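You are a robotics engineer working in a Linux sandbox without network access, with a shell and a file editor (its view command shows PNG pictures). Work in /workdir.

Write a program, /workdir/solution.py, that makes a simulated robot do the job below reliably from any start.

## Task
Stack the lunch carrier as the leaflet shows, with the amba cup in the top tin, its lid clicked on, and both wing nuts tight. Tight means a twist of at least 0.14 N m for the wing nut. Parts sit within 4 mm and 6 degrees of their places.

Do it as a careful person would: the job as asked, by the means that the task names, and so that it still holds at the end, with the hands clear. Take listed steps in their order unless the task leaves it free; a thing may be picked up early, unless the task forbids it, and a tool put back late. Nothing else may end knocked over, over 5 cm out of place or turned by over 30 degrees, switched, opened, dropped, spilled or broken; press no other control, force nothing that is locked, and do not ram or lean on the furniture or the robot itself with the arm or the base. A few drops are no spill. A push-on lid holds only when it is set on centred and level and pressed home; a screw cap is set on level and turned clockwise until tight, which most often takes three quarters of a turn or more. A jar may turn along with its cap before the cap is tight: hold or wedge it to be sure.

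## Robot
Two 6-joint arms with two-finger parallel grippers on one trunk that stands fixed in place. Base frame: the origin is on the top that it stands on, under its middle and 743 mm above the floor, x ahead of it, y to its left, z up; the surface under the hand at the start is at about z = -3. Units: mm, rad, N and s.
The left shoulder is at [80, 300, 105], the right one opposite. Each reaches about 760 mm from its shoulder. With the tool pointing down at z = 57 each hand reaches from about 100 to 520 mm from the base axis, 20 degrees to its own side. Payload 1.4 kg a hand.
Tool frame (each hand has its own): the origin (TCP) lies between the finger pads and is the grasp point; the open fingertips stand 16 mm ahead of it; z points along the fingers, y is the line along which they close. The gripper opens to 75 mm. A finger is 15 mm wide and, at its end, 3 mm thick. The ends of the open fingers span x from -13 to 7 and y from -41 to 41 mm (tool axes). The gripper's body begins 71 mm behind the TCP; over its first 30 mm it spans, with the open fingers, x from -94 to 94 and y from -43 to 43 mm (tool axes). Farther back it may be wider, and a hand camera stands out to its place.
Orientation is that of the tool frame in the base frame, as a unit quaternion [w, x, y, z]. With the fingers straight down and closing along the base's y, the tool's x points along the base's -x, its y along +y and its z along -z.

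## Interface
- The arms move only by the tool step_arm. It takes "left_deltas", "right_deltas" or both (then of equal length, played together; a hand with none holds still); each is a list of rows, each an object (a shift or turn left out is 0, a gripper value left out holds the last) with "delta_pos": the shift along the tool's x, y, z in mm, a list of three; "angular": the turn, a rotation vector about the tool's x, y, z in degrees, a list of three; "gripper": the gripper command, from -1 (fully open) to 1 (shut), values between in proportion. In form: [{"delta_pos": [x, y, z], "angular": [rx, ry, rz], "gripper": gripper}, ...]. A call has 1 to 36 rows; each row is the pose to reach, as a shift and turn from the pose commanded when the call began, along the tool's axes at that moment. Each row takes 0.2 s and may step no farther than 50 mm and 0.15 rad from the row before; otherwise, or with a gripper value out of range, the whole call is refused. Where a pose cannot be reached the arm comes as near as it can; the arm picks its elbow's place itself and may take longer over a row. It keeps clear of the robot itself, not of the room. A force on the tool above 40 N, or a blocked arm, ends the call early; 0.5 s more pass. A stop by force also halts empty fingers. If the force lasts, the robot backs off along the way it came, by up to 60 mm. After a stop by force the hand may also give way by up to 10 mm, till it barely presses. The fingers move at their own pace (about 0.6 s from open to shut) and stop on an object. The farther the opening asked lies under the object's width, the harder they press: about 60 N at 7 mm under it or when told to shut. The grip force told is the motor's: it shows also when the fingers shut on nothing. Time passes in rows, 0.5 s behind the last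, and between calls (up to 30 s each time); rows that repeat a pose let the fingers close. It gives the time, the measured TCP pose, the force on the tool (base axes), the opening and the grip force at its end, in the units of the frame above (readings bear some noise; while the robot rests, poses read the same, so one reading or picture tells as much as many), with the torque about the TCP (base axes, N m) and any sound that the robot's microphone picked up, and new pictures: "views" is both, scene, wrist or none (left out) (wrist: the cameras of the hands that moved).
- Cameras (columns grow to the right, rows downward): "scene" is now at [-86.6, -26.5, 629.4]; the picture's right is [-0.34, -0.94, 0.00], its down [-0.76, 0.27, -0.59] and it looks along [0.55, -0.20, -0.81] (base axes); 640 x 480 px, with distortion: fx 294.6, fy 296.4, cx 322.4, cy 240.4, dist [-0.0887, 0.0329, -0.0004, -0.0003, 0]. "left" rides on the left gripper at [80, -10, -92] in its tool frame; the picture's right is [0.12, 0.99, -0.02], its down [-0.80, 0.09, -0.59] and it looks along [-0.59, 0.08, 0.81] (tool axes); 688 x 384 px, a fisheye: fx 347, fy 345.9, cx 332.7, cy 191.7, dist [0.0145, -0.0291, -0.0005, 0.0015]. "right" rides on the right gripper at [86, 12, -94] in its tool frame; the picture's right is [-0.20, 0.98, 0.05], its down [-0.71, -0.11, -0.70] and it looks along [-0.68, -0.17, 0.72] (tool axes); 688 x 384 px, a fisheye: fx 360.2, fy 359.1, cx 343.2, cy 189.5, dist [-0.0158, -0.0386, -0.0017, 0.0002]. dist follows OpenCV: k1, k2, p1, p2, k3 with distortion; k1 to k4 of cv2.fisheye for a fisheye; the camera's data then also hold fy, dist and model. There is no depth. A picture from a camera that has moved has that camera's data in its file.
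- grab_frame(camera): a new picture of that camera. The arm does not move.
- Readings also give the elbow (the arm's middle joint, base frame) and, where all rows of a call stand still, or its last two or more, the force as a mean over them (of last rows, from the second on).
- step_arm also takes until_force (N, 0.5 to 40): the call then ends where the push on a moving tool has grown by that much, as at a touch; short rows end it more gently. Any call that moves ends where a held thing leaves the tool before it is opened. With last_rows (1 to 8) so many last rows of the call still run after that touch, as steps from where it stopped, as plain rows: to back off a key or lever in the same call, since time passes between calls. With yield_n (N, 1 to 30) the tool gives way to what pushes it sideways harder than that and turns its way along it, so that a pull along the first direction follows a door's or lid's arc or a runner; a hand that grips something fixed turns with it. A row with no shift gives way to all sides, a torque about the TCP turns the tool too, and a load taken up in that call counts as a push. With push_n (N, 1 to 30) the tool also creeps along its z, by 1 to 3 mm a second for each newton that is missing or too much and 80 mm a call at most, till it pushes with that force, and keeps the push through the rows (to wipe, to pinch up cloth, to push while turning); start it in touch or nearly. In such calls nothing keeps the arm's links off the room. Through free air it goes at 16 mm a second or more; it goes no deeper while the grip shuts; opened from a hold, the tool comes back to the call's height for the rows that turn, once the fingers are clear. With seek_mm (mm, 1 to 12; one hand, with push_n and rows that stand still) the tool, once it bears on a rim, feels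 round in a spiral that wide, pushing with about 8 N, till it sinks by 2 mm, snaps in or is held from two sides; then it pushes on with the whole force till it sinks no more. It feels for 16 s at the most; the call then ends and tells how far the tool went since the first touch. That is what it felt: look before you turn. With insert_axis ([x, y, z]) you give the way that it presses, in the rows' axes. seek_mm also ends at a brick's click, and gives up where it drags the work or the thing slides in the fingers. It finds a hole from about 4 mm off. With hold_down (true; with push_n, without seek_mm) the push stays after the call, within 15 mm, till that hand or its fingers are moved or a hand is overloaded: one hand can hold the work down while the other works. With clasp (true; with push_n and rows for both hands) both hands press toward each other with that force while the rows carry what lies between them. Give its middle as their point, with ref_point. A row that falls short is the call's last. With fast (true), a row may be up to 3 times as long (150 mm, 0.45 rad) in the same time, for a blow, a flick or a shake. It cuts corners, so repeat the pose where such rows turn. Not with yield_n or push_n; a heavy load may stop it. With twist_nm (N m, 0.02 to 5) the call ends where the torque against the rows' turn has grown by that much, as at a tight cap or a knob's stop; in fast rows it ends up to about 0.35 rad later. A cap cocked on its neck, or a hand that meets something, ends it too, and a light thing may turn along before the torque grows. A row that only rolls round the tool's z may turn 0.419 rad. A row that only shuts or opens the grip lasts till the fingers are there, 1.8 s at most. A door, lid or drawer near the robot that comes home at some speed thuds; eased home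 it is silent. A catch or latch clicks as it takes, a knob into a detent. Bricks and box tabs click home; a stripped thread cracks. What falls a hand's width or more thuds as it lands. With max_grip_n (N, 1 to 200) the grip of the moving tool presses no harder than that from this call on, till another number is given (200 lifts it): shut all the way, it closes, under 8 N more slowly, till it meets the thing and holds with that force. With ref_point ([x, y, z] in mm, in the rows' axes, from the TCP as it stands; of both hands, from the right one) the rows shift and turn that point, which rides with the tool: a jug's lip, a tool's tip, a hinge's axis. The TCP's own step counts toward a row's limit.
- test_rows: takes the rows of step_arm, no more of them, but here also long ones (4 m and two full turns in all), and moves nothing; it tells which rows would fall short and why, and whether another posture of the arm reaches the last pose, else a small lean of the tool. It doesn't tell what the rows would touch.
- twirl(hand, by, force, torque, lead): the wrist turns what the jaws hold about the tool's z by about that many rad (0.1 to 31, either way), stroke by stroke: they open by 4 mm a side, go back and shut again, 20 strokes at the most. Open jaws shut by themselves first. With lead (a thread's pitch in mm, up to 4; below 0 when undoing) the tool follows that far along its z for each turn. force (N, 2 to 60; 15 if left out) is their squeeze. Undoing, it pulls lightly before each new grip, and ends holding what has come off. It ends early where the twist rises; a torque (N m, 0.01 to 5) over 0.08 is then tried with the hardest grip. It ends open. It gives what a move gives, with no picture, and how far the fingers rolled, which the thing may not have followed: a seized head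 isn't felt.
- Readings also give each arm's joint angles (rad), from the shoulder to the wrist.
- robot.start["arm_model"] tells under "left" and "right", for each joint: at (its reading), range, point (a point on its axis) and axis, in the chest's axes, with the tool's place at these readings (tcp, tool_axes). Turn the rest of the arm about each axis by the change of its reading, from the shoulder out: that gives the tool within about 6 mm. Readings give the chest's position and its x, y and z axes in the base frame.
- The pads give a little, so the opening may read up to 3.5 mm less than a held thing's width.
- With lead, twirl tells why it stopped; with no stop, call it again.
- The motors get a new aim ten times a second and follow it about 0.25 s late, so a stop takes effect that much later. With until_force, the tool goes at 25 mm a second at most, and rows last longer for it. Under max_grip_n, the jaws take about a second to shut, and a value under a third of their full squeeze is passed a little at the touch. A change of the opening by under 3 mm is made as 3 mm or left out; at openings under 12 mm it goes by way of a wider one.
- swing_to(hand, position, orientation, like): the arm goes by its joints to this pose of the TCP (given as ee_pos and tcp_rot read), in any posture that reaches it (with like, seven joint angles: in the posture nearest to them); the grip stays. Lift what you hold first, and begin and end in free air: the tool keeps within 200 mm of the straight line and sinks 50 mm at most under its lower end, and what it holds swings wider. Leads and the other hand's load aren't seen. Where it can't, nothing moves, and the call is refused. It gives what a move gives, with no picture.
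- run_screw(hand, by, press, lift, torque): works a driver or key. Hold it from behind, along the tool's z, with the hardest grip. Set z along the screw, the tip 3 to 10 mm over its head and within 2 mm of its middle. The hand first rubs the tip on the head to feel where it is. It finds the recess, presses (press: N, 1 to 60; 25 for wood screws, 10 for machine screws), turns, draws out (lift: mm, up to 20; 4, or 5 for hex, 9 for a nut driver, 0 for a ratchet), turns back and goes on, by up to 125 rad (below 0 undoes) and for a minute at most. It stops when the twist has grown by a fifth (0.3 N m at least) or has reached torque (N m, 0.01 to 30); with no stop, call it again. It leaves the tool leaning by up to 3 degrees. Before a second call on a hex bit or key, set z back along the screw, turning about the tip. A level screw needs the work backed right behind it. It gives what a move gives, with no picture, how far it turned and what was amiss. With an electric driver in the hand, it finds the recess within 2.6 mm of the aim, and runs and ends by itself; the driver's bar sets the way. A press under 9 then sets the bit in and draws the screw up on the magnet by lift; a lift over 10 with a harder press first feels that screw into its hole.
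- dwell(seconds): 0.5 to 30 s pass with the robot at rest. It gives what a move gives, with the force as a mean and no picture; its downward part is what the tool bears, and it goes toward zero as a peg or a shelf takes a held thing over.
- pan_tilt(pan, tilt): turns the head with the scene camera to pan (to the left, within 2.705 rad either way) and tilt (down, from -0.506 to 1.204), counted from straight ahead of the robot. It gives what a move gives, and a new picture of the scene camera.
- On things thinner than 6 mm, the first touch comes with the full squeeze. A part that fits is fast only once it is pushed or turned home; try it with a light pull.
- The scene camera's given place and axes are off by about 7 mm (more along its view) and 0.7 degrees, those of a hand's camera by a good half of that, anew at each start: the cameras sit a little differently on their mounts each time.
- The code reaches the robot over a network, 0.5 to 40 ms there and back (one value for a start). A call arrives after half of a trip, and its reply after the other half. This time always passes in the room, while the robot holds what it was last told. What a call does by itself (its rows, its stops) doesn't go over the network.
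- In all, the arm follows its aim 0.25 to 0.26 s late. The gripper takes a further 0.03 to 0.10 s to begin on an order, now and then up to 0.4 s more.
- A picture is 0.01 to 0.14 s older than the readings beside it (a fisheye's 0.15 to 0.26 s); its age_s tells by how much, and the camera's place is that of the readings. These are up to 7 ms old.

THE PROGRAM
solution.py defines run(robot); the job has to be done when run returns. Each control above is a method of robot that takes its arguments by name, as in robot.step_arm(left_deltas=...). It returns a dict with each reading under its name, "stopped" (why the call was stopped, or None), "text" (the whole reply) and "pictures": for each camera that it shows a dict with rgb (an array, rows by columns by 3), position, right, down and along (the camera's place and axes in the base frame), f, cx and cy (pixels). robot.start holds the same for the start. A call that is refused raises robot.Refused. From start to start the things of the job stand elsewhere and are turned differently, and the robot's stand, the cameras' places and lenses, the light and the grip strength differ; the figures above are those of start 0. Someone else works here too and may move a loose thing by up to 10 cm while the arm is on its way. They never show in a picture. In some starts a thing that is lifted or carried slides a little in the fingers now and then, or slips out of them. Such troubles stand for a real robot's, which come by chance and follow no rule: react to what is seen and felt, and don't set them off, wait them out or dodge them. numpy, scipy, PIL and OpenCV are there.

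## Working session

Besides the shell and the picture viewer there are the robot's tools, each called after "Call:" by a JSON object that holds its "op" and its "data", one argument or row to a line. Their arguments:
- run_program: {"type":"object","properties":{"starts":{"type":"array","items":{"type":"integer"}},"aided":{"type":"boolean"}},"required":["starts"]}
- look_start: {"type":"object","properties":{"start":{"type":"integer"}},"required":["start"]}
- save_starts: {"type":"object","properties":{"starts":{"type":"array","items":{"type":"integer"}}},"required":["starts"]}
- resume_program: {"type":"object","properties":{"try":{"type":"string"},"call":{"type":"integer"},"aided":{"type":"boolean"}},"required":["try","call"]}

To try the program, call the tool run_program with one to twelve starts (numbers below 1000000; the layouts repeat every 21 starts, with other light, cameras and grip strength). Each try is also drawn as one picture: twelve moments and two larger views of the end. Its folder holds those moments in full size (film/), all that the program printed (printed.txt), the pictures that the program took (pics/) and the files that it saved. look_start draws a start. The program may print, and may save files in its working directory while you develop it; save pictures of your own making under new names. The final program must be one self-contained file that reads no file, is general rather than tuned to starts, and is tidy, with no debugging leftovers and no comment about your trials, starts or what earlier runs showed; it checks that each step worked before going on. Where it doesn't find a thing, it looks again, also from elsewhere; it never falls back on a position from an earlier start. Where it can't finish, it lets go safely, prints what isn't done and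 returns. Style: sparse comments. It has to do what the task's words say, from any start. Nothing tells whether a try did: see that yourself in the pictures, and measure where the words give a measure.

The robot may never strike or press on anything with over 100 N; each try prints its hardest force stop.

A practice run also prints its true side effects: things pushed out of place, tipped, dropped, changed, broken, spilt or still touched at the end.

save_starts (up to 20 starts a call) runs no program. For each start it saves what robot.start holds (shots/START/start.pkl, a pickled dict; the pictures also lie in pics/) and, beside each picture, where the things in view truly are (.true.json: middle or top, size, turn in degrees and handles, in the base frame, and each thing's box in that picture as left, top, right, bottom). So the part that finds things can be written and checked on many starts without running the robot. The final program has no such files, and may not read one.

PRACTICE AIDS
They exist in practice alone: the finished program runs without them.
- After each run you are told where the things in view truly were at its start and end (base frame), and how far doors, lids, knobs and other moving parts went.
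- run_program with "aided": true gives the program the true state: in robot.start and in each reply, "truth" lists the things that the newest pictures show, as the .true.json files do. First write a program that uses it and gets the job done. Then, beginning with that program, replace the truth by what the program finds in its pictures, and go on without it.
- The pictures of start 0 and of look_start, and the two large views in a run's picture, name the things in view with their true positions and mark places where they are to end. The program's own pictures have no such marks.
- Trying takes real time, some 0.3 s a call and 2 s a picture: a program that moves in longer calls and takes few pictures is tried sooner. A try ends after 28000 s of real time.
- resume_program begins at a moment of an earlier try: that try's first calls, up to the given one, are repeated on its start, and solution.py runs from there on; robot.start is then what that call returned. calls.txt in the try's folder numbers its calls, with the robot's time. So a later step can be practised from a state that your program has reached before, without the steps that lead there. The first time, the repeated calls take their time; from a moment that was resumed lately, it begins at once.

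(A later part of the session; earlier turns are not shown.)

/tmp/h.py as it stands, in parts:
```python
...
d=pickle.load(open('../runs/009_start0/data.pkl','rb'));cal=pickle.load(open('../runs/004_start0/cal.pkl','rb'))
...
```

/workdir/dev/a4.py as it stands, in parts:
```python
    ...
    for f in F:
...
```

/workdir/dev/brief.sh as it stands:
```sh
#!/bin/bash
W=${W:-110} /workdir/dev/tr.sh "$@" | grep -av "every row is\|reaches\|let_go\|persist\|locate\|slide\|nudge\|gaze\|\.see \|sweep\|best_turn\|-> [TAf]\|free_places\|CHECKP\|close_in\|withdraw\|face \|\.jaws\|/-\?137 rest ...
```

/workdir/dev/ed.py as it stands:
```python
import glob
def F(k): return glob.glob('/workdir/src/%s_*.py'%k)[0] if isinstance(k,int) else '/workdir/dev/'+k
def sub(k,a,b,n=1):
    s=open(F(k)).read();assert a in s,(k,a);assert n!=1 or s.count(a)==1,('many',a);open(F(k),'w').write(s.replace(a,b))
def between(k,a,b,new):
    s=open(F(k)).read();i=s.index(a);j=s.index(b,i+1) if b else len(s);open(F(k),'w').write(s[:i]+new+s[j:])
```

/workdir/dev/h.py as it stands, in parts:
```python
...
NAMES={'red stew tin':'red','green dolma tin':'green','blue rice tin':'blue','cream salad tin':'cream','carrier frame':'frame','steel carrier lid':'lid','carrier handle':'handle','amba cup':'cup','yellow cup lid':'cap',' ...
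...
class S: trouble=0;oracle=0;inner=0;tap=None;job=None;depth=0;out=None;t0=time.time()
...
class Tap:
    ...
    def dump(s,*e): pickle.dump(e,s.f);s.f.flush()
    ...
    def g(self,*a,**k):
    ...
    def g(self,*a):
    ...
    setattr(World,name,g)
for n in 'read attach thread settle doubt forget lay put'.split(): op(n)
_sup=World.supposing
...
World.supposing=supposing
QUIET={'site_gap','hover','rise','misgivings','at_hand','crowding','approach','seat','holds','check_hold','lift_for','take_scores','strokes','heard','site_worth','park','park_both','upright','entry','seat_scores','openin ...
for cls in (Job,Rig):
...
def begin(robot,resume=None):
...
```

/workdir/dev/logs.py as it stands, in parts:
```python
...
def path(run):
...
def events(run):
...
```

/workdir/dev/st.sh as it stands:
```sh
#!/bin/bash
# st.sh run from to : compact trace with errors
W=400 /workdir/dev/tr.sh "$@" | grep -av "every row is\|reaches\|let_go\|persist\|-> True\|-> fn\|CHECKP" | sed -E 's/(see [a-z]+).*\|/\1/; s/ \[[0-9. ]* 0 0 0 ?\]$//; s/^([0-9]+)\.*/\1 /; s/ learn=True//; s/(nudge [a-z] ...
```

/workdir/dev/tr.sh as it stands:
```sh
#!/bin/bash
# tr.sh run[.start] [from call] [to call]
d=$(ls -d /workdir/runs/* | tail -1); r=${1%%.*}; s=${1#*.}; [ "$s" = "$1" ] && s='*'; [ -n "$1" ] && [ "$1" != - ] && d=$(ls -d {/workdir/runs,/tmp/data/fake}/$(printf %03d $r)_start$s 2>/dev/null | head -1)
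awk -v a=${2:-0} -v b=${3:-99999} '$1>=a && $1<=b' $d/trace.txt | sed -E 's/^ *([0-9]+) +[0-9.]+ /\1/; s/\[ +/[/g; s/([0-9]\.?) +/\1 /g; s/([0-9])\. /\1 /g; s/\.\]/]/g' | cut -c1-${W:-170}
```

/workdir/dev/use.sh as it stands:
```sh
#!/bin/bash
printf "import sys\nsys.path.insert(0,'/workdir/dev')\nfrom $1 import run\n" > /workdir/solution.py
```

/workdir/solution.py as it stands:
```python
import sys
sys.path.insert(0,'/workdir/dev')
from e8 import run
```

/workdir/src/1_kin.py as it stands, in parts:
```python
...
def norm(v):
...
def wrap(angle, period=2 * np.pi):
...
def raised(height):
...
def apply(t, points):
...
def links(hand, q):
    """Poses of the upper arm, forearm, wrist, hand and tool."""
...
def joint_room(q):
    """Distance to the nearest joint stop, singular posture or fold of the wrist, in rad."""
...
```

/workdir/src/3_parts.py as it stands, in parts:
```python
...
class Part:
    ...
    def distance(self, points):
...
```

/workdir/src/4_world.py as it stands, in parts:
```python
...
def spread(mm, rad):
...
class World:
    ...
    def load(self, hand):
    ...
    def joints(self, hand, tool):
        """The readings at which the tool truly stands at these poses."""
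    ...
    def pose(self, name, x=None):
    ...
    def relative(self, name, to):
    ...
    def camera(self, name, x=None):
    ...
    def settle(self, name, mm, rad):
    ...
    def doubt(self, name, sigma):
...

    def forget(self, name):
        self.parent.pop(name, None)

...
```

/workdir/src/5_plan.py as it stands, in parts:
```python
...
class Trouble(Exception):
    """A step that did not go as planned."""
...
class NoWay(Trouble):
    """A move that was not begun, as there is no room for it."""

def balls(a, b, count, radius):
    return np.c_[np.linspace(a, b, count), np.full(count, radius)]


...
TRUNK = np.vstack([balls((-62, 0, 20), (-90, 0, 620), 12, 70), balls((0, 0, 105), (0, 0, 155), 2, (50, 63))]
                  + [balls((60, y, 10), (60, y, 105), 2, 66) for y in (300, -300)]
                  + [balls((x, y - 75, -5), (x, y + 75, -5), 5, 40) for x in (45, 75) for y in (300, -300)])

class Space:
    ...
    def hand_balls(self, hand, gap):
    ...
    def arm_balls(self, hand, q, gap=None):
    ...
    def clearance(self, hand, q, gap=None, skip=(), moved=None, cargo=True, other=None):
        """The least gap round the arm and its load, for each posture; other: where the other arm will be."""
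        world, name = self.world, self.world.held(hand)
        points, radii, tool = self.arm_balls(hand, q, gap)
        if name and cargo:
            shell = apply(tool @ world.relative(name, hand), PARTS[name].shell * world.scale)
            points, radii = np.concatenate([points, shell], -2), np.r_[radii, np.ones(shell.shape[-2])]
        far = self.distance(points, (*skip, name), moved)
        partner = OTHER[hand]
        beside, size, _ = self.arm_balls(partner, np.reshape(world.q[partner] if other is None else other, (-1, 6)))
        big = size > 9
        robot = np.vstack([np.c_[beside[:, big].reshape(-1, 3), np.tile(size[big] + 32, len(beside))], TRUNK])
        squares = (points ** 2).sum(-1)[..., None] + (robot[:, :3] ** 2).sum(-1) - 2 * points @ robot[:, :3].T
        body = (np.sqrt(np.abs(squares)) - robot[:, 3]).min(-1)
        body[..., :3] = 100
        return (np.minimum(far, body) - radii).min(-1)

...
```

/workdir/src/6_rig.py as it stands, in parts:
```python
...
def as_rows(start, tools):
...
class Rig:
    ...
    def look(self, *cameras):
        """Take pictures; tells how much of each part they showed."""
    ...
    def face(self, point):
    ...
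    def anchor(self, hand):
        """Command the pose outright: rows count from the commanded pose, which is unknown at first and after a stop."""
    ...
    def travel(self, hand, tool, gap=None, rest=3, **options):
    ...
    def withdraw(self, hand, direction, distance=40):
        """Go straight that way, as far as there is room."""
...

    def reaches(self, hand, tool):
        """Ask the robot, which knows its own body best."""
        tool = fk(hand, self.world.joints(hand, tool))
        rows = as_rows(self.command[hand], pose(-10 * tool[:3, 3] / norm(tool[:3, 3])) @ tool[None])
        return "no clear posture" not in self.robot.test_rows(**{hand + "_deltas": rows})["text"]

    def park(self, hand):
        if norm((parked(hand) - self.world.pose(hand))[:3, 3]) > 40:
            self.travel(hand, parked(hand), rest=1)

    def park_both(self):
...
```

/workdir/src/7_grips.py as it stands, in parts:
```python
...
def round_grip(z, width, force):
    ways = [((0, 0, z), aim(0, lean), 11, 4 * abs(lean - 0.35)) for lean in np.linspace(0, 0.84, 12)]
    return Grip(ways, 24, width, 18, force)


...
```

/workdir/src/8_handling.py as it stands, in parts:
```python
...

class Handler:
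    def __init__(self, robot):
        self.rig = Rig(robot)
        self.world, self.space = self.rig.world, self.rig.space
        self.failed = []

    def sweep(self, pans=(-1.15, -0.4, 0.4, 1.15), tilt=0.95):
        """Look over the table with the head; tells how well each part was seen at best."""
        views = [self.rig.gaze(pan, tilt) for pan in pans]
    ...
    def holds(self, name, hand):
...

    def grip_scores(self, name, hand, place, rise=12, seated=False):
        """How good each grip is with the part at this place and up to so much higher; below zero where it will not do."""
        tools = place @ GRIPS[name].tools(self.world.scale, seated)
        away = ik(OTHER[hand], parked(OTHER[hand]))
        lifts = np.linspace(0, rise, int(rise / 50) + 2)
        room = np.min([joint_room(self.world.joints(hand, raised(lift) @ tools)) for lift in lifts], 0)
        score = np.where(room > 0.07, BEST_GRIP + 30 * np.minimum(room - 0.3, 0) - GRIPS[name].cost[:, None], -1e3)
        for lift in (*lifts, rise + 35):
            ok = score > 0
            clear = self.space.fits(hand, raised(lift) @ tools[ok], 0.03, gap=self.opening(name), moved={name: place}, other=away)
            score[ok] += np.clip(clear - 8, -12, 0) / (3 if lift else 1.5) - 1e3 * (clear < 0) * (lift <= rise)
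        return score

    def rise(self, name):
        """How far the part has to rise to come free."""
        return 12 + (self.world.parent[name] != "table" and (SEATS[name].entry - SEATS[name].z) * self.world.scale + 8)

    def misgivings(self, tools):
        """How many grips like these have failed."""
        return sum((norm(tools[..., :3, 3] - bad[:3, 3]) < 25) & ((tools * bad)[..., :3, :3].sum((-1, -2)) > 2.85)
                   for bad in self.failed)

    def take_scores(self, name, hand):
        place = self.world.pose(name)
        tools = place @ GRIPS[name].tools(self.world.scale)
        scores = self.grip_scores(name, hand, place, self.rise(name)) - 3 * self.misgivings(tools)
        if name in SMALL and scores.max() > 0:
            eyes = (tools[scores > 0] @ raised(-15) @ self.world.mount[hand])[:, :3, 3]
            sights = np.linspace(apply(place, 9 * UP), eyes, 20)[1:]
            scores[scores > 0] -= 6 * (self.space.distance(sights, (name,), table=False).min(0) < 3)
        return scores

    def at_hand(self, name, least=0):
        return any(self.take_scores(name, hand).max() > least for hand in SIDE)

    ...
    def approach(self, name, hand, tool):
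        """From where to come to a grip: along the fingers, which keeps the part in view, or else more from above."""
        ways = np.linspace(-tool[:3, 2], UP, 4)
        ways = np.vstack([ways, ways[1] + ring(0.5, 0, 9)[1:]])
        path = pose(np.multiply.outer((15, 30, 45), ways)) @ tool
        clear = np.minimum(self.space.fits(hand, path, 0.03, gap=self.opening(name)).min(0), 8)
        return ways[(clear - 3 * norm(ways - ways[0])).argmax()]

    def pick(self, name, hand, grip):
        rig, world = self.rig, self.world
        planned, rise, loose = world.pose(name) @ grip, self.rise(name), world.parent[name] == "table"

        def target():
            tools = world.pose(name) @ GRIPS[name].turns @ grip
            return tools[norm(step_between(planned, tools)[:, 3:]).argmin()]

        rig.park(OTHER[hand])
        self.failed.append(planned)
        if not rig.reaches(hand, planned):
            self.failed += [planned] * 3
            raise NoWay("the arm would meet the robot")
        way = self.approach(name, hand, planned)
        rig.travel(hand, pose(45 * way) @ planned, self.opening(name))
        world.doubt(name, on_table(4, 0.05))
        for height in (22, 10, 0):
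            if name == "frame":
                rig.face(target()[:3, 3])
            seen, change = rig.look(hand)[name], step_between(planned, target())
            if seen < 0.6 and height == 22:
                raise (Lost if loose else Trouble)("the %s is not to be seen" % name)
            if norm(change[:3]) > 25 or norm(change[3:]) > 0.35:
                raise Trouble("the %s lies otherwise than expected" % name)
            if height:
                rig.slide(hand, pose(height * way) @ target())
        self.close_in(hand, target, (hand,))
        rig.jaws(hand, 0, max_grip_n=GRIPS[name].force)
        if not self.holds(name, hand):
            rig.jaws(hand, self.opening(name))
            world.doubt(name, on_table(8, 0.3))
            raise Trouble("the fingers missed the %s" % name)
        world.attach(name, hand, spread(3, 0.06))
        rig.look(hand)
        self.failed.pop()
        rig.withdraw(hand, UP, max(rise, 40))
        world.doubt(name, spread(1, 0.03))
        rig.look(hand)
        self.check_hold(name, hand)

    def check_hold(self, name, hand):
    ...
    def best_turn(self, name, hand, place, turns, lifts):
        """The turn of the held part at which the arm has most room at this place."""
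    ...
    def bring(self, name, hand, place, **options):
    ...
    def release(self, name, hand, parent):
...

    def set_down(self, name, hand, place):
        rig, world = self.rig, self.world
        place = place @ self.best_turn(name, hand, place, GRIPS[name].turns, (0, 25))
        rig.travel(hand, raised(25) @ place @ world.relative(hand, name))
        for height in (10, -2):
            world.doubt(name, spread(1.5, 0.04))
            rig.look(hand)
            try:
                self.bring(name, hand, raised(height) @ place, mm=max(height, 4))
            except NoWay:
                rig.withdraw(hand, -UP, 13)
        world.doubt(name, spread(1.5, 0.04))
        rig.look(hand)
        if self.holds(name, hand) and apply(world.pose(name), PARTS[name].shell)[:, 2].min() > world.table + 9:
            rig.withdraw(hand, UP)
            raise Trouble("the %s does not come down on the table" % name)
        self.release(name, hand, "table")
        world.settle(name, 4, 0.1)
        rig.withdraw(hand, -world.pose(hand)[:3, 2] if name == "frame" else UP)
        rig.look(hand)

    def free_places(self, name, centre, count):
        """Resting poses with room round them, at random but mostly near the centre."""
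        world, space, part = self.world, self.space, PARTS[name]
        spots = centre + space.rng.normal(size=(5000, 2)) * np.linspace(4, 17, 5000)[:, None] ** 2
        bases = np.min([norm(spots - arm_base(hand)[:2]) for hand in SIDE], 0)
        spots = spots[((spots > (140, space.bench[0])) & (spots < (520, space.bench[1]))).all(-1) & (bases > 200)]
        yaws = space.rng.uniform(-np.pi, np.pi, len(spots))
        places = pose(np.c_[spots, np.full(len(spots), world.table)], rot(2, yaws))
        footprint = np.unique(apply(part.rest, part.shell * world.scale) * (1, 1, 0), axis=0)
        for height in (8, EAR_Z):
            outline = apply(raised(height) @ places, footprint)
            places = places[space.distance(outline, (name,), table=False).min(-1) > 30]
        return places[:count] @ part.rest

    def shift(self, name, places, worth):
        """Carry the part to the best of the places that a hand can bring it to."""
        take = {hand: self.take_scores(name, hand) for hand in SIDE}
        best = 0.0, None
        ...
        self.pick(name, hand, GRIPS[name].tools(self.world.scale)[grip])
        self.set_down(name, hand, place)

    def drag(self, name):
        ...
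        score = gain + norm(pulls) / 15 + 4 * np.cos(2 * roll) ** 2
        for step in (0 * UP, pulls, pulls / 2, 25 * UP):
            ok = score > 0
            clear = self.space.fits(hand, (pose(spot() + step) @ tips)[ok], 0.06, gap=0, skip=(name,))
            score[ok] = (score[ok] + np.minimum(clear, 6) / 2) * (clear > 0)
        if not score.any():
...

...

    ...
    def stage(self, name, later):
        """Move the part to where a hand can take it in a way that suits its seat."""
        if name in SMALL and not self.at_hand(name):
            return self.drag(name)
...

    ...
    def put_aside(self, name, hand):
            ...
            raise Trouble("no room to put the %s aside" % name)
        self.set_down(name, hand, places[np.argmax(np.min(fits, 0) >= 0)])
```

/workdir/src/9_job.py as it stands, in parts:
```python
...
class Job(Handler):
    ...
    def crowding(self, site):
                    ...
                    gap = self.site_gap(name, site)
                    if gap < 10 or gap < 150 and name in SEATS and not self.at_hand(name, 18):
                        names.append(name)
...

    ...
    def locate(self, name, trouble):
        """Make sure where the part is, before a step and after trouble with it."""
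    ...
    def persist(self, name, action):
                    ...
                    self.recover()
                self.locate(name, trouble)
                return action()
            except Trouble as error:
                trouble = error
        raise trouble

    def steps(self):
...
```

```bash
cd /workdir/dev; cat > e11.py <<'EOF'
from h import *
@guarded
def run(robot):
    job=begin(robot);w=job.world;rig=job.rig;rng=np.random.default_rng();out=[]
    for hd in SIDE: rig.anchor(hd)
    rig.park_both();hand='right' if int(os.getcwd().split('start')[1])%2 else 'left';s=SIDE[hand]
    rig.travel(hand,pose((280,120*s,250),aim(-0.7*s,0.6)))
    N=80000
    T=pose(rng.uniform((-20,-260,8),(260,520,60),(N,3))*(1,s,1),aim(rng.uniform(-3.2,3.2,N),rng.uniform(-.5,1.0,N),rng.normal(size=N)*.3))
    q=ik(hand,T);ok=joint_room(q)>.1;T,q=T[ok][:6000],q[ok][:6000]
    def body(q):
        P,R,_=job.space.arm_balls(hand,q);return ((norm(P[:,3:,None]-TRUNK[:,:3])-TRUNK[:,3]).min(-1)-R[3:]).min(-1)
    c=np.concatenate([body(a) for a in np.array_split(q,40)])
    for i in np.nonzero((c<45)&(c>-12))[0][:450]:
        r=robot.test_rows(**{hand+'_deltas':as_rows(rig.command[hand],T[i][None])});out.append((hand,T[i],r['text']))
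    pickle.dump((w.mount,out),open('/tmp/data/probe_%s.pkl'%S.tap.run,'wb'));print(len(out),sum('no clear posture' in t for _,_,t in out))
EOF
./use.sh e11
```

```text
(no output)
```

Call:
{"op": "run_program", "data": {
  "starts": [0,1,2,3],
  "aided": true
}}

```text
start 0: the program ran to its end; ended at 13 s after 455 calls; force stops 0; side effects: none; picture: runs/035_start0/film.png
truly, at the start (base frame, mm): carrier frame middle [389.0, -166.0, 101.0], turned -27.0 degrees; red stew tin middle [453.0, 50.0, 19.0], turned -103.0 degrees; green dolma tin middle [294.0, 18.0, 19.0], turned -83.0 degrees; blue rice tin middle [502.0, 197.0, 19.0], turned 94.0 degrees; cream salad tin middle [173.0, 193.0, 19.0], turned -84.0 degrees; amba cup middle [149.0, -530.0, 10.0], turned -32.0 degrees; steel carrier lid middle [401.0, -368.0, 11.0], turned 169.0 degrees; carrier handle middle [221.0, -268.0, 21.0], turned -104.0 degrees; yellow cup lid middle [210.0, -634.0, 2.0], turned -6.0 degrees; wing nut middle [268.0, -481.0, 3.0], turned 62.0 degrees; wing nut middle [320.0, -497.0, 3.0], turned -64.0 degrees; peg block middle [418.0, -512.0, 18.0], turned -112.0 degrees; lunch carrier leaflet middle [637.0, -207.0, 132.0], turned -85.0 degrees
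truly, at the end (base frame, mm): carrier frame middle [389.0, -166.0, 101.0], turned -27.0 degrees; red stew tin middle [453.0, 50.0, 19.0], turned -103.0 degrees; green dolma tin middle [294.0, 18.0, 19.0], turned -83.0 degrees; blue rice tin middle [502.0, 197.0, 19.0], turned 94.0 degrees; cream salad tin middle [173.0, 193.0, 19.0], turned -84.0 degrees; amba cup middle [149.0, -530.0, 10.0], turned -32.0 degrees; steel carrier lid middle [401.0, -368.0, 11.0], turned 169.0 degrees; carrier handle middle [221.0, -268.0, 21.0], turned -104.0 degrees; yellow cup lid middle [210.0, -634.0, 2.0], turned -6.0 degrees; wing nut middle [268.0, -481.0, 3.0], turned 62.0 degrees; wing nut middle [320.0, -497.0, 3.0], turned -64.0 degrees; peg block middle [418.0, -512.0, 18.0], turned -112.0 degrees
450 89
calls 5 cpu 2 real 40

start 1: the program ran to its end; ended at 13 s after 455 calls; force stops 0; side effects: none; picture: runs/035_start1/film.png
truly, at the start (base frame, mm): carrier frame middle [230.0, -228.0, 99.0], turned -165.0 degrees; red stew tin middle [410.0, -407.0, 16.0], turned -77.0 degrees; green dolma tin middle [440.0, 159.0, 16.0], turned 100.0 degrees; blue rice tin middle [49.0, -480.0, 16.0], turned -28.0 degrees; cream salad tin middle [400.0, -140.0, 16.0], turned -89.0 degrees; amba cup middle [277.0, -595.0, 7.0], turned -152.0 degrees; steel carrier lid middle [166.0, 159.0, 9.0], turned -73.0 degrees; carrier handle middle [155.0, -21.0, 19.0], turned 158.0 degrees; yellow cup lid middle [444.0, -263.0, -1.0], turned 157.0 degrees; wing nut middle [262.0, -498.0, 1.0], turned -154.0 degrees; wing nut middle [312.0, -692.0, 1.0], turned -94.0 degrees; lunch carrier leaflet middle [610.0, -185.0, 123.0], turned -98.0 degrees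; peg block middle [443.0, -631.0, 5.0], turned -105.0 degrees
truly, at the end (base frame, mm): carrier frame middle [230.0, -228.0, 99.0], turned -165.0 degrees; red stew tin middle [410.0, -407.0, 16.0], turned -77.0 degrees; green dolma tin middle [440.0, 159.0, 16.0], turned 100.0 degrees; blue rice tin middle [49.0, -480.0, 16.0], turned -28.0 degrees; cream salad tin middle [400.0, -140.0, 16.0], turned -89.0 degrees; amba cup middle [277.0, -595.0, 7.0], turned -152.0 degrees; steel carrier lid middle [166.0, 159.0, 9.0], turned -73.0 degrees; carrier handle middle [155.0, -21.0, 19.0], turned 158.0 degrees; yellow cup lid middle [444.0, -263.0, -1.0], turned 157.0 degrees; wing nut middle [262.0, -498.0, 1.0], turned -154.0 degrees; wing nut middle [312.0, -692.0, 1.0], turned -94.0 degrees; lunch carrier leaflet middle [610.0, -185.0, 123.0], turned -98.0 degrees
450 98
calls 5 cpu 3 real 40

start 2: the program ran to its end; ended at 21 s after 455 calls; force stops 0; side effects: none; picture: runs/035_start2/film.png
truly, at the start (base frame, mm): carrier frame middle [363.0, 53.0, 94.0], turned 138.0 degrees; red stew tin middle [666.0, 464.0, 13.0], turned -147.0 degrees; green dolma tin middle [371.0, 286.0, 13.0], turned 178.0 degrees; blue rice tin middle [353.0, -160.0, 13.0], turned -134.0 degrees; cream salad tin middle [543.0, 234.0, 13.0], turned -139.0 degrees; amba cup middle [263.0, 115.0, 4.0], turned -59.0 degrees; steel carrier lid middle [233.0, -93.0, 6.0], turned -77.0 degrees; carrier handle middle [411.0, 455.0, 16.0], turned -135.0 degrees; yellow cup lid middle [192.0, 51.0, -4.0], turned 117.0 degrees; wing nut middle [48.0, -71.0, -2.0], turned 77.0 degrees; wing nut middle [196.0, -190.0, -2.0], turned -59.0 degrees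; peg block middle [281.0, -349.0, 2.0], turned -127.0 degrees; lunch carrier leaflet middle [579.0, -110.0, 127.0], turned -121.0 degrees
truly, at the end (base frame, mm): carrier frame middle [363.0, 53.0, 94.0], turned 138.0 degrees; red stew tin middle [666.0, 464.0, 13.0], turned -147.0 degrees; green dolma tin middle [371.0, 286.0, 13.0], turned 178.0 degrees; blue rice tin middle [353.0, -160.0, 13.0], turned -134.0 degrees; cream salad tin middle [543.0, 234.0, 13.0], turned -139.0 degrees; amba cup middle [263.0, 115.0, 4.0], turned -59.0 degrees; steel carrier lid middle [233.0, -93.0, 6.0], turned -77.0 degrees; carrier handle middle [411.0, 455.0, 16.0], turned -135.0 degrees; yellow cup lid middle [192.0, 51.0, -4.0], turned 117.0 degrees; wing nut middle [48.0, -71.0, -2.0], turned 77.0 degrees; wing nut middle [196.0, -190.0, -2.0], turned -59.0 degrees; peg block middle [281.0, -349.0, 2.0], turned -127.0 degrees; lunch carrier leaflet middle [579.0, -110.0, 127.0], turned -121.0 degrees
450 92
calls 5 cpu 3 real 44

start 3: the program ran to its end; ended at 18 s after 455 calls; force stops 0; side effects: none; picture: runs/035_start3/film.png
truly, at the start (base frame, mm): carrier frame middle [440.0, -236.0, 98.0], turned -106.0 degrees; red stew tin middle [460.0, -409.0, 13.0], turned 99.0 degrees; green dolma tin middle [384.0, -39.0, 13.0], turned -110.0 degrees; blue rice tin middle [472.0, 162.0, 13.0], turned 23.0 degrees; cream salad tin middle [138.0, 70.0, 13.0], turned -75.0 degrees; amba cup middle [347.0, -517.0, 4.0], turned 157.0 degrees; steel carrier lid middle [250.0, -122.0, 6.0], turned -96.0 degrees; carrier handle middle [244.0, -325.0, 16.0], turned 107.0 degrees; yellow cup lid middle [655.0, -697.0, -4.0], turned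 33.0 degrees; wing nut middle [622.0, -646.0, -3.0], turned 176.0 degrees; wing nut middle [625.0, -437.0, -3.0], turned 27.0 degrees; peg block middle [504.0, -576.0, 12.0], turned -53.0 degrees
truly, at the end (base frame, mm): carrier frame middle [440.0, -236.0, 98.0], turned -106.0 degrees; red stew tin middle [460.0, -409.0, 13.0], turned 99.0 degrees; green dolma tin middle [384.0, -39.0, 13.0], turned -110.0 degrees; blue rice tin middle [472.0, 162.0, 13.0], turned 23.0 degrees; cream salad tin middle [138.0, 70.0, 13.0], turned -75.0 degrees; amba cup middle [347.0, -517.0, 4.0], turned 157.0 degrees; steel carrier lid middle [250.0, -122.0, 6.0], turned -96.0 degrees; carrier handle middle [244.0, -325.0, 16.0], turned 107.0 degrees; wing nut middle [625.0, -437.0, -3.0], turned 27.0 degrees; lunch carrier leaflet middle [664.0, -158.0, 134.0], turned -79.0 degrees
450 100
calls 5 cpu 2 real 42
```

```bash
cd /workdir/dev; cat > pfit.py <<'EOF'
from replay import *
import collections
job=pickle.load(open('/tmp/data/ckpt/034.125_341.pkl','rb'));w=job.world
X=[];Y=[];Q=[];TT=[];txt=collections.Counter()
for f in sorted(glob.glob('/tmp/data/probe_035*')):
    w.mount,out=pickle.load(open(f,'rb'))
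    for hand,T,t in out:
        q=ik(hand,T);fr=links(hand,q);G=[*zip(fr,LIMBS),(fr[-1],job.space.hand_balls(hand,75))]
        X.append(np.concatenate([apply(a,g[:,:3]) for a,g in G]));R=np.concatenate([g[:,3] for _,g in G]);Y.append('no clear posture' in t);Q.append(q);TT.append(T);txt['no clear' in t,'body' in t,'another' in t]+=1
X,Y,Q,TT=map(np.array,(X,Y,Q,TT))
if __name__=='__main__':
  print(txt)
  D=norm(X[:,3:,None]-TRUNK[:,:3])-R[3:,None]-TRUNK[:,3];c=D.min((1,2));ij=np.array([np.unravel_index(d.argmin(),d.shape) for d in D]);ij[:,0]+=3
  part=np.digitize(ij[:,0],[5,11,13,71,86,88,92,98]);body=np.digitize(ij[:,1],[12,14,18])
  for b,bn in enumerate(['mast','chest','base','plate']):
    for p,pn in enumerate(['upper','fore','wrist','finger','palm','rail','motor','bracket','camera']):
        m=(part==p)&(body==b)
        if m.sum()>5: print(bn,pn,m.sum(),' '.join('%d/%d'%(Y[m&(c>=a)&(c<a+8)].sum(),(m&(c>=a)&(c<a+8)).sum()) for a in range(-16,56,8)))
EOF
python3 pfit.py
```

```text
Counter({(False, False, False): 1157, (True, True, False): 330, (False, True, True): 170, (False, False, True): 94, (True, False, False): 49})
mast fore 28 3/4 2/5 2/11 1/5 0/1 0/1 0/1 0/0 0/0
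mast wrist 8 0/1 0/1 0/3 0/2 0/1 0/0 0/0 0/0 0/0
mast finger 7 0/0 1/2 0/3 0/1 0/1 0/0 0/0 0/0 0/0
mast camera 18 0/5 3/5 1/2 0/3 0/0 0/2 0/0 0/1 0/0
chest fore 6 0/2 0/1 0/0 0/1 0/0 0/0 0/1 0/1 0/0
chest wrist 49 1/7 5/12 4/11 0/4 1/9 0/4 0/2 0/0 0/0
chest finger 148 8/16 2/25 2/23 0/23 2/19 0/16 0/18 0/8 0/0
chest palm 35 1/6 0/3 0/7 0/2 0/3 0/6 0/6 0/2 0/0
chest rail 16 0/1 0/2 0/2 0/3 0/1 0/4 0/3 0/0 0/0
chest motor 61 2/8 2/8 2/5 2/14 1/9 0/5 0/7 0/5 0/0
chest camera 174 0/17 1/24 4/27 1/22 0/22 0/23 0/26 0/13 0/0
base wrist 10 1/1 0/0 0/1 1/1 0/2 1/3 0/1 0/1 0/0
base finger 328 29/30 49/52 32/64 6/42 1/50 0/38 0/32 0/20 0/0
base palm 9 0/0 1/1 0/1 0/4 0/1 0/1 0/0 0/1 0/0
base camera 373 11/24 17/64 7/59 0/48 0/49 0/53 0/43 0/33 0/0
plate finger 400 17/19 41/45 40/48 38/69 7/68 2/56 0/55 0/40 0/0
plate camera 124 5/6 11/16 4/16 3/16 1/19 0/26 0/16 0/9 0/0
```

```bash
cd /workdir/dev; ./use.sh e8; ls moved.py 2>/dev/null; cat > moved.py <<'EOF'
"""moved.py RUN... : things that moved while not held"""
from logs import *
from h import NAMES
for run in sys.argv[1:]:
    n=-1;last={};out=[];touched={}
    for e in events(run):
        if e[0]=='call': n+=1;r=e[3]
        elif e[0]=='see':
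            for k,p in e[2]['parent'].items():
                if p!='table': touched[k.split()[-1]]=n
            for t in r.get('truth') or []:
                k=NAMES.get(t['name'])
                if k is None or k=='nut': continue
                if k in last and touched.get(k,-1)<last[k][0]:
                    d=np.subtract(t['centre'],last[k][1]['centre']);a=wrap(t['yaw']-last[k][1]['yaw'],360)
                    if norm(d)>(9 if k=='frame' else 4) or abs(a)>8: out.append('%s %d-%d %s %d'%(k,last[k][0],n,d.astype(int).tolist(),a))
                last[k]=n,t
    print(run,'; '.join(out))
EOF
python3 moved.py 034.111 034.123 034.105 034.115 034.121 034.187 034.107; ./brief.sh 34.123 1044 1095 | cut -c1-1500
```

```text
034.111 block 1466-1471 [-9, -34, -10] 6
034.123 
034.105 
034.115 green 141-145 [-36, -37, 0] 1
034.121 red 97-100 [-26, -82, 0] -2
034.187 red 70-72 [-86, -5, 0] 0; cap 443-446 [-3, -6, 0] -1
034.107 lid 577-581 [-99, -3, 0] 0; frame 1587-1597 [9, -4, 0] -3
1044 DONE tightening the nut [([276.0, -5.0, 222.0], 167.0, 0)] [([269.0, 64.0, 112.0], -84.0, 0)];1045 confirm second nut;1045 inspect [492.2 -665 3.7] 200;1046 go_and_see right [492.2 -665 3.7] 200 (0.75,1.45);1046 travel right T[494 -639 110]/-120 75;1048 stack second nut;1048 take second nut;1048 stage second nut;1048 shift second nut;1048 pick second nut right T[0 10 8]/-90;1049 travel right T[478 -664 52]/167 48.5;1051 TROUBLE the second nut is not to be seen;1051 recover;1056 search second nut;1071 inspect [485.5 -665.1 -0.4] 280;1071 go_and_see right [485.5 -665.1 -0.4] 280 (0.75,1.45);1071 travel right T[426 -597 128]/99 75;1073 JUMP second nut [499.2 -665.5];1073 inspect [488.9 -662.2 -0.4] 200;1073 go_and_see right [488.9 -662.2 -0.4] 200 (0.75,1.45);1073 travel right T[492 -659 114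]/47 75;1075 stack second nut;1075 take second nut;1075 stage second nut;1075 drag second nut;1076  -> 0;1076 travel right T[496 -682 43]/-135;1085 confirm second nut;1085 inspect [484 -584 6.1] 200;1085 go_and_see right [484 -584 6.1] 200 (0.75,1.45);1085 travel right T[496 -551 97]/-121 75;1087 stage second nut;1087 shift second nut;1087 pick second nut right T[0 10 8]/-90;1088 travel right T[480 -618 58]/-167 48.5;1090 TROUBLE the second nut is not to be seen;1090 recover;1095 search second nut;
```

```bash
cd /workdir/dev; python3 view.py 034.123 2 d 1047 1051 1090 1121; cp ../m1.png ../m2.png; W=100 ./st.sh 34.111 1453 1480 | sed 's/frame\[[^]]*\]//g'; python3 view.py 034.111 2 m 1462 1466 1469 1471
```

```text
1453 DONE tightening the nut [([362.0, -49.0, -3.0], -127.0, 90), ([305.0, -76.0, 195.0], 50.0, 0)] ;1453 locate second nut None;1453 face [363.2 -47.3 -4.5];1453 gaze -0.0877 0.968;1454 see scene second nut[-6.3 5.9 -0.3 7.7] ;1454 confirm second nut;1454 inspect [363.2 -47.3 -4.5] 200;1454 travel L T[250 480 230]/-137 rest=1;1455 go_and_see R [363.2 -47.3 -4.5] 200 (0.75,1.45);1455 travel R T[357 -105 77]/168 75;1457 see R second nut[-3.2 2.2 -0.3 1.8] ;1457 stack second nut;1457 take second nut {};1457 stage second nut {};1457 drag second nut;1457 jaws R 0 max_grip_n=20;1458  -> 0;1458 travel R T[348 -66 34]/-136;1460 see R second nut[-4.6 -1.1 -0.3 -0.1] ;1460 close_in R fn (right);1460 slide R T[347 -69 21]/-136 5;1462 see R second nut[-5 -1.3 -0.4 -0.5] ;1462 nudge R [-2 -0.2 -1.5 -0 0 -0 ];1464 see R second nut[-4.8 -1 -0.4 -0.8] ;1464 nudge R [-1.7 0.2 -1.3 -0 0 -0 ];1466 see R second nut[-4.6 -0.5 -0.4 -1.1] ;1466 slide R T[347 -69 2]/-136 4;1467 slide R T[411 -5 2]/-136 6 start=T[347 -69 2]/-136;1468 withdraw R [0 0 1];1468 slide R T[409 -4 47]/-136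;1469 confirm second nut;1469 inspect [427.7 -2.4 -2.9] 200;1469 go_and_see R [427.7 -2.4 -2.9] 200 (0.75,1.45);1469 travel R T[399 -79 65]/-166 75;1471 see R second nut[-2.6 1.3 -1 -0.5] ;1471 stage second nut {};1471 free_places second nut (300,2.95) 2000;1471  -> A(1408, 4, 4);1471 shift second nut A(80, 4, 4) A(80,);1471 pick second nut L T[0 12 9]/0;1471 travel R T[250 -480 230]/137 rest=1;1473 travel L T[396 9 53]/-122 45.9;1475 see L second nut[-0.8 0.3 -1.1 -1.4] ;1475 slide L T[397 8 30]/-123;1477 see L second nut[-0.7 0.5 -1.4 -0.9] ;1477 slide L T[396 7 18]/-122;1479 see L second nut[-0.7 0.9 -1.9 -0.5] ;1479 close_in L fn (left);1479 slide L T[396 7 8]/-122 5;
```

View /workdir/m2.png

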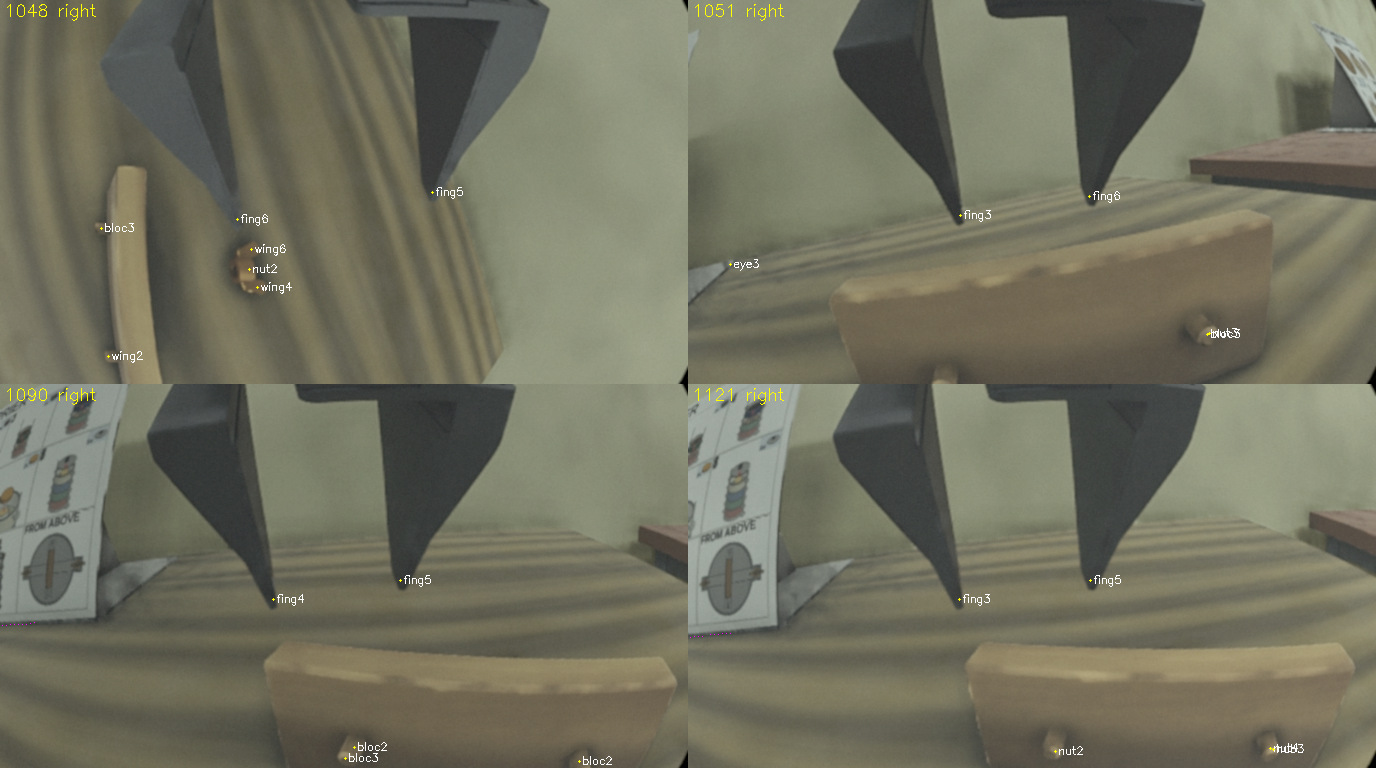

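View /workdir/m1.png

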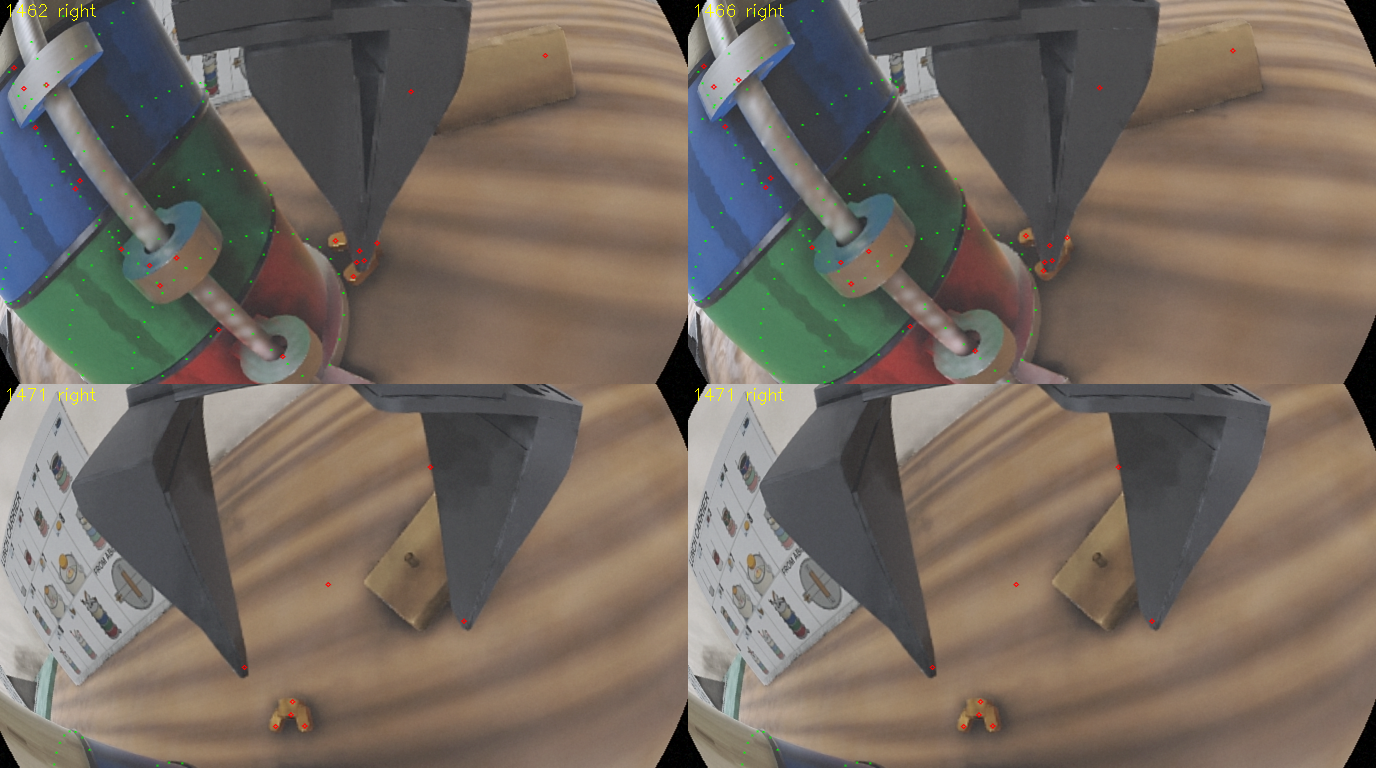

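```bash
cd /workdir/dev; python3 - <<'EOF'
from ed import *
sub(4,'''    def forget(self, name):''','''    def doubt_height(self, name, mm):
        step = np.r_[self.pose(self.parent[name])[2, :3] * mm, 0, 0, 0]
        self.cov[self.slot[name], self.slot[name]] += np.outer(step, step)

    def forget(self, name):''')
sub(5,'''def balls(a, b''','''class Barred(NoWay):
    """A grip at which the arm would meet the robot."""


def balls(a, b''')
sub(5,"(60, y, 105), 2, 66)","(60, y, 105), 2, 70)")
sub(5,"(x, y + 75, -5), 5, 40)","(x, y + 75, -5), 5, 46)")
between(6,"    def reaches(self","    def park(self",'''    def reaches(self, hand, tool):
        """Ask the robot, which knows its own body best, about a pose a little nearer to it."""
        tool = fk(hand, self.world.joints(hand, tool))
        ways = TRUNK[:, :3] - tool[:3, 3]
        way = ways[(norm(ways) - TRUNK[:, 3]).argmin()]
        rows = as_rows(self.command[hand], pose(9 * way / norm(way)) @ tool[None])
        return "no clear posture" not in self.robot.test_rows(**{hand + "_deltas": rows})["text"]

''')
sub(7,"np.linspace(0, 0.84, 12)]","np.linspace(-0.44, 0.84, 17)]")
sub(8,"        self.failed = []\n","        self.failed, self.barred = [], {hand: [] for hand in SIDE}\n")
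sub(8,"class Handler:",'''def count_alike(tools, others, mm, rad):
    return sum((norm(tools[..., :3, 3] - other[:3, 3]) < mm) & ((tools * other)[..., :3, :3].sum((-1, -2)) > 3 - rad ** 2)
               for other in others)


class Handler:''')
sub(8,'''    def grip_scores(self''','''    def hidden(self, name, hand, place, tools):
        """Whether other things hide a small part at this place from the hand's camera."""
        sights = np.linspace(apply(place, 9 * UP), (tools @ self.world.mount[hand])[..., :3, 3], 20)[1:]
        return name in SMALL and self.space.distance(sights, (name,), table=False).min(0) < 2

    def grip_scores(self''')
sub(8,'''(lift <= rise)
        return score
''','''(lift <= rise)
        if not seated:
            score[score > 0] -= 6 * self.hidden(name, hand, place, tools[score > 0] @ raised(-15))
        return score
''')
between(8,"    def misgivings(self","    def at_hand(self",'''    def take_scores(self, name, hand):
        place = self.world.pose(name)
        tools = place @ GRIPS[name].tools(self.world.scale)
        return (self.grip_scores(name, hand, place, self.rise(name))
                - 3 * count_alike(tools, self.failed, 25, 0.4) - 1e3 * count_alike(tools, self.barred[hand], 12, 0.2))

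''')
sub(8,'''        return ways[(clear - 3 * norm(ways - ways[0])).argmax()]''','''        hidden = self.hidden(name, hand, self.world.pose(name), path[-1])
        return ways[(clear - 3 * norm(ways - ways[0]) - 6 * hidden).argmax()]''')
sub(8,'''        self.failed.append(planned)
        if not rig.reaches(hand, planned):
            self.failed += [planned] * 3
            raise NoWay("the arm would meet the robot")
''','''        if not rig.reaches(hand, planned):
            self.barred[hand].append(planned)
            raise Barred("the arm would meet the robot")
        self.failed.append(planned)
''')
sub(8,"if seen < 0.6 and height == 22:","if seen < 0.6 and height == 22 and not self.hidden(name, hand, world.pose(name), world.pose(hand)):")
sub(8,'''        world.doubt(name, spread(1, 0.03))
        rig.look(hand)
        self.check_hold(name, hand)
''','''        self.look_at_load(name, hand)
        self.check_hold(name, hand)

    def look_at_load(self, name, hand):
        """See how the part lies in the fingers now. The frame may slide along its rod, which only the head can see."""
        self.world.doubt(name, spread(1.2, 0.035))
        if name == "frame":
            self.world.doubt_height(name, 25)
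            self.rig.face(self.world.pose(name)[:3, 3])
        self.rig.look(hand)
''')
between(8,"    def set_down(self","    def free_places(self",'''    def lower(self, name, hand, place):
        """Bring the held part down on the table; tells whether it got there."""
        rig, world = self.rig, self.world
        place = place @ self.best_turn(name, hand, place, GRIPS[name].turns, (0, 25))
        rig.travel(hand, raised(25) @ place @ world.relative(hand, name))
        for height in (10, -2):
            self.look_at_load(name, hand)
            try:
                self.bring(name, hand, raised(height) @ place, mm=max(height, 4))
            except NoWay:
                rig.withdraw(hand, -UP, 13)
        self.look_at_load(name, hand)
        return apply(world.pose(name), PARTS[name].shell)[:, 2].min() < world.table + 10 or not self.holds(name, hand)

    def leave(self, name, hand):
        self.release(name, hand, "table")
        self.world.settle(name, 4, 0.1)
        self.rig.withdraw(hand, -self.world.pose(hand)[:3, 2] if name == "frame" else UP)
        self.rig.look(hand)

''')
sub(8,'''        self.set_down(name, hand, place)
''','''        if not self.lower(name, hand, place):
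            self.rig.withdraw(hand, UP)
            raise Trouble("the %s does not come down on the table" % name)
        self.leave(name, hand)
''')
sub(8,"        self.set_down(name, hand, places[np.argmax(np.min(fits, 0) >= 0)])","        self.lower(name, hand, places[np.argmax(np.min(fits, 0) >= 0)])\n        self.leave(name, hand)")
sub(8,"np.minimum(clear, 6) / 2) * (clear > 0)","np.minimum(clear, 20) / 3) * (clear > 0)")
sub(8,"0.06, gap=0, skip=(name,))","0.06, gap=0, skip=(name,), floor=16)")
sub(8,"if name in SMALL and not self.at_hand(name):","if name in SMALL + (\"cup\",) and not self.at_hand(name):")
sub(9,"if gap < 10 or gap < 150","if gap < (40 if name in NUTS else 10) or gap < 150")
sub(9,'''                self.locate(name, trouble)
                return action()
''','''                self.locate(name, trouble)
                for _ in range(20):
                    with suppress(Barred):
                        return action()
                return action()
''')
EOF
grep -n "table=\|cargo=True" ../src/*.py | cut -c1-170
```

```text
../src/5_plan.py:66:    def distance(self, points, skip=(), moved=None, table=True):
../src/5_plan.py:83:    def clearance(self, hand, q, gap=None, skip=(), moved=None, cargo=True, other=None):
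../src/5_plan.py:129:            hidden = high - low < 370 or self.distance(sight[sight[:, 0] < 770], table=False).min() < 8
../src/8_handling.py:91:        return name in SMALL and self.space.distance(sights, (name,), table=False).min(0) < 2
../src/8_handling.py:245:            places = places[space.distance(outline, (name,), table=False).min(-1) > 30]
```

```bash
cd /workdir/dev; python3 - <<'EOF'
from ed import *
sub(5,"cargo=True, other=None):","cargo=True, other=None, table=True):")
sub(5,"far = self.distance(points, (*skip, name), moved)","far = self.distance(points, (*skip, name), moved, table)")
sub(8,"0.06, gap=0, skip=(name,), floor=16)","0.06, gap=0, skip=(name,), table=not count)")
sub(8,"for step in (0 * UP, pulls, pulls / 2, 25 * UP):","for count, step in enumerate((0 * UP, pulls, pulls * 0.55, pulls * 0.1, 25 * UP)):")
sub(8,"np.minimum(clear, 20) / 3) * (clear > 0)","np.minimum(clear, 20) / 3) * (clear > 2 * bool(count))")
EOF
grep -n "set_down" *.py *.sh | grep -v "^sol.py" | cut -c1-80; sed -i "s/QUIET={'site_gap',/QUIET={'site_gap','hidden','look_at_load',/" h.py; sed -i "s/'read attach thread settle doubt forget lay put'/'read attach thread settle doubt doubt_height forget lay put'/" h.py; python3 build.py; python3 eng.py 034.111 nu | tail -30 | cut -c1-200;  python3 eng.py 034.115 nu | tail -14 | cut -c1-200; ps aux | grep -c '[t]rain.py'; tail -1 ../train_e.log
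```

```text
409625
034.111 
right st | @668 0.3,1.4,0.5/-1.4 (3.2 0.5) | @699 2.0,1.2,1.5/-1.2 (3.1 0) fe st | @726 1.0,1.3,0.9/-1.3 (3.3 0.7) fe | @740 0.3,0.4,0.4/-1.3 (3.0 1.1) fe st | @772 0.4,2.2,0.5/0.3 (3.0 1.1) fe | @822
right st | @945 -1.6,1.5,-0.3/4.7 (3.2 0.6) fe st
034.115 
right st | @600 5.2,-1.4,2.2/-0.4 (3.3 0) fe | @617 6.3,-2.0,2.3/0.1 (3.3 0) fe st | @639 5.5,-2.5,1.7/1.3 (3.4 0) fe | @659 6.5,-2.7,2.1/0.7 (3.3 0) st | @686 5.8,-2.9,1.1/1.6 (3.3 0) fe | @706 8.4,-
left st | @787 0.6,-1.1,-0.4/0.4 (2.6 1.1) st
3
0.40 step 24222 heat 0.588 curve 0.324 pt 2.04 cv 0.88
```

```bash
cd /workdir/dev; cat eng.py | cut -c1-260; ./brief.sh 34.115 570 602 | cut -c1-1400; F=nut python3 view.py 034.111 3 z 673 675 704 731 745 777
```

```text
"""eng.py RUN part: per attempt call number, true relative place at the push and after"""
import sys,glob,re,numpy as np
from logs import path,os
o=[];on=0
for l in open('/workdir/runs/%s/trace.txt'%os.path.basename(path(sys.argv[1]))[:-4],errors='ignore'):
    m=re.match(r' *(\d+) +\S+ \.*insert (second nut|\w+) (\w+)',l)
    if m: name,hand=m[2],m[3];on=name[:2]==sys.argv[2];seen={};o+=['\n'+hand]*on
    if not on: continue
    m=re.search(r'see (left|right) (.*)\|(.*)',l)
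    if m: s=re.search(name[:5]+r':(\S+)',m[2]);seen[m[1]==hand]=s[1] if s else '0';E={a.strip():np.array(b.split(),float) for a,b in re.findall(r'([a-z ]+)\[(.*?)\]',m[3])}
    if re.search('slide.*mm=3',l): o.append('| @%s %s (%s %s)'%(l.split()[0],'%.1f,%.1f,%.1f/%.1f'%tuple(E[name]-E['frame']) if name in E and 'frame' in E else '?',seen.get(True),seen.get(False)))
    for k in('.study','.feel_round','JUMP','TROUBLE the'):
        if k in l: o.append(k[:3].strip('.')+(l.split('JUMP')[1][1:4] if k=='JUMP' else ''))
print(sys.argv[1],*o)
572  -> right;573 insert nut right;573 present nut right;573 travel right T[255 121 244]/-170;577 study nut right;577 watch right [268.8 123.4 216 ] (0.15,0.55) ();577 go_and_see left [268.8 123.4 216 ] 150 (0.15,0.55) ([127.9 -8.3 47.5]);577 TROUBLE no place to look from;578 watch right [268.8 123.4 216 ] (0.15,0.55) ([99.1 -266.8 -43.6]);578 go_and_see left [268.8 123.4 216 ] 150 (0.15,0.55) ([127.9 -8.3 47.5],[99.1 -266.8 -43.6]);578 TROUBLE no place to look from;579 watch right [268.8 123.4 216 ] (0.15,0.55) ([99.1 -266.8 -43.6],[99.1 -266.8 -43.6]);579 go_and_see left [268.8 123.4 216 ] 150 (0.15,0.55) ([127.9 -8.3 47.5],[99.1 -266.8 -43.6],[99.1 -266.;579 TROUBLE no place to look from;580 watch right [268.8 123.4 216 ] (0.15,0.55) ([99.1 -266.8 -43.6],[99.1 -266.8 -43.6],[99.1 -;580 go_and_see left [268.8 123.4 216 ] 150 (0.15,0.55) ([127.9 -8.3 47.5],[99.1 -266.8 -43.6],[99.1 -266.;580 TROUBLE no place to look from;583 engage nut right 2.8;583 align nut right;601 entered nut right;
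```

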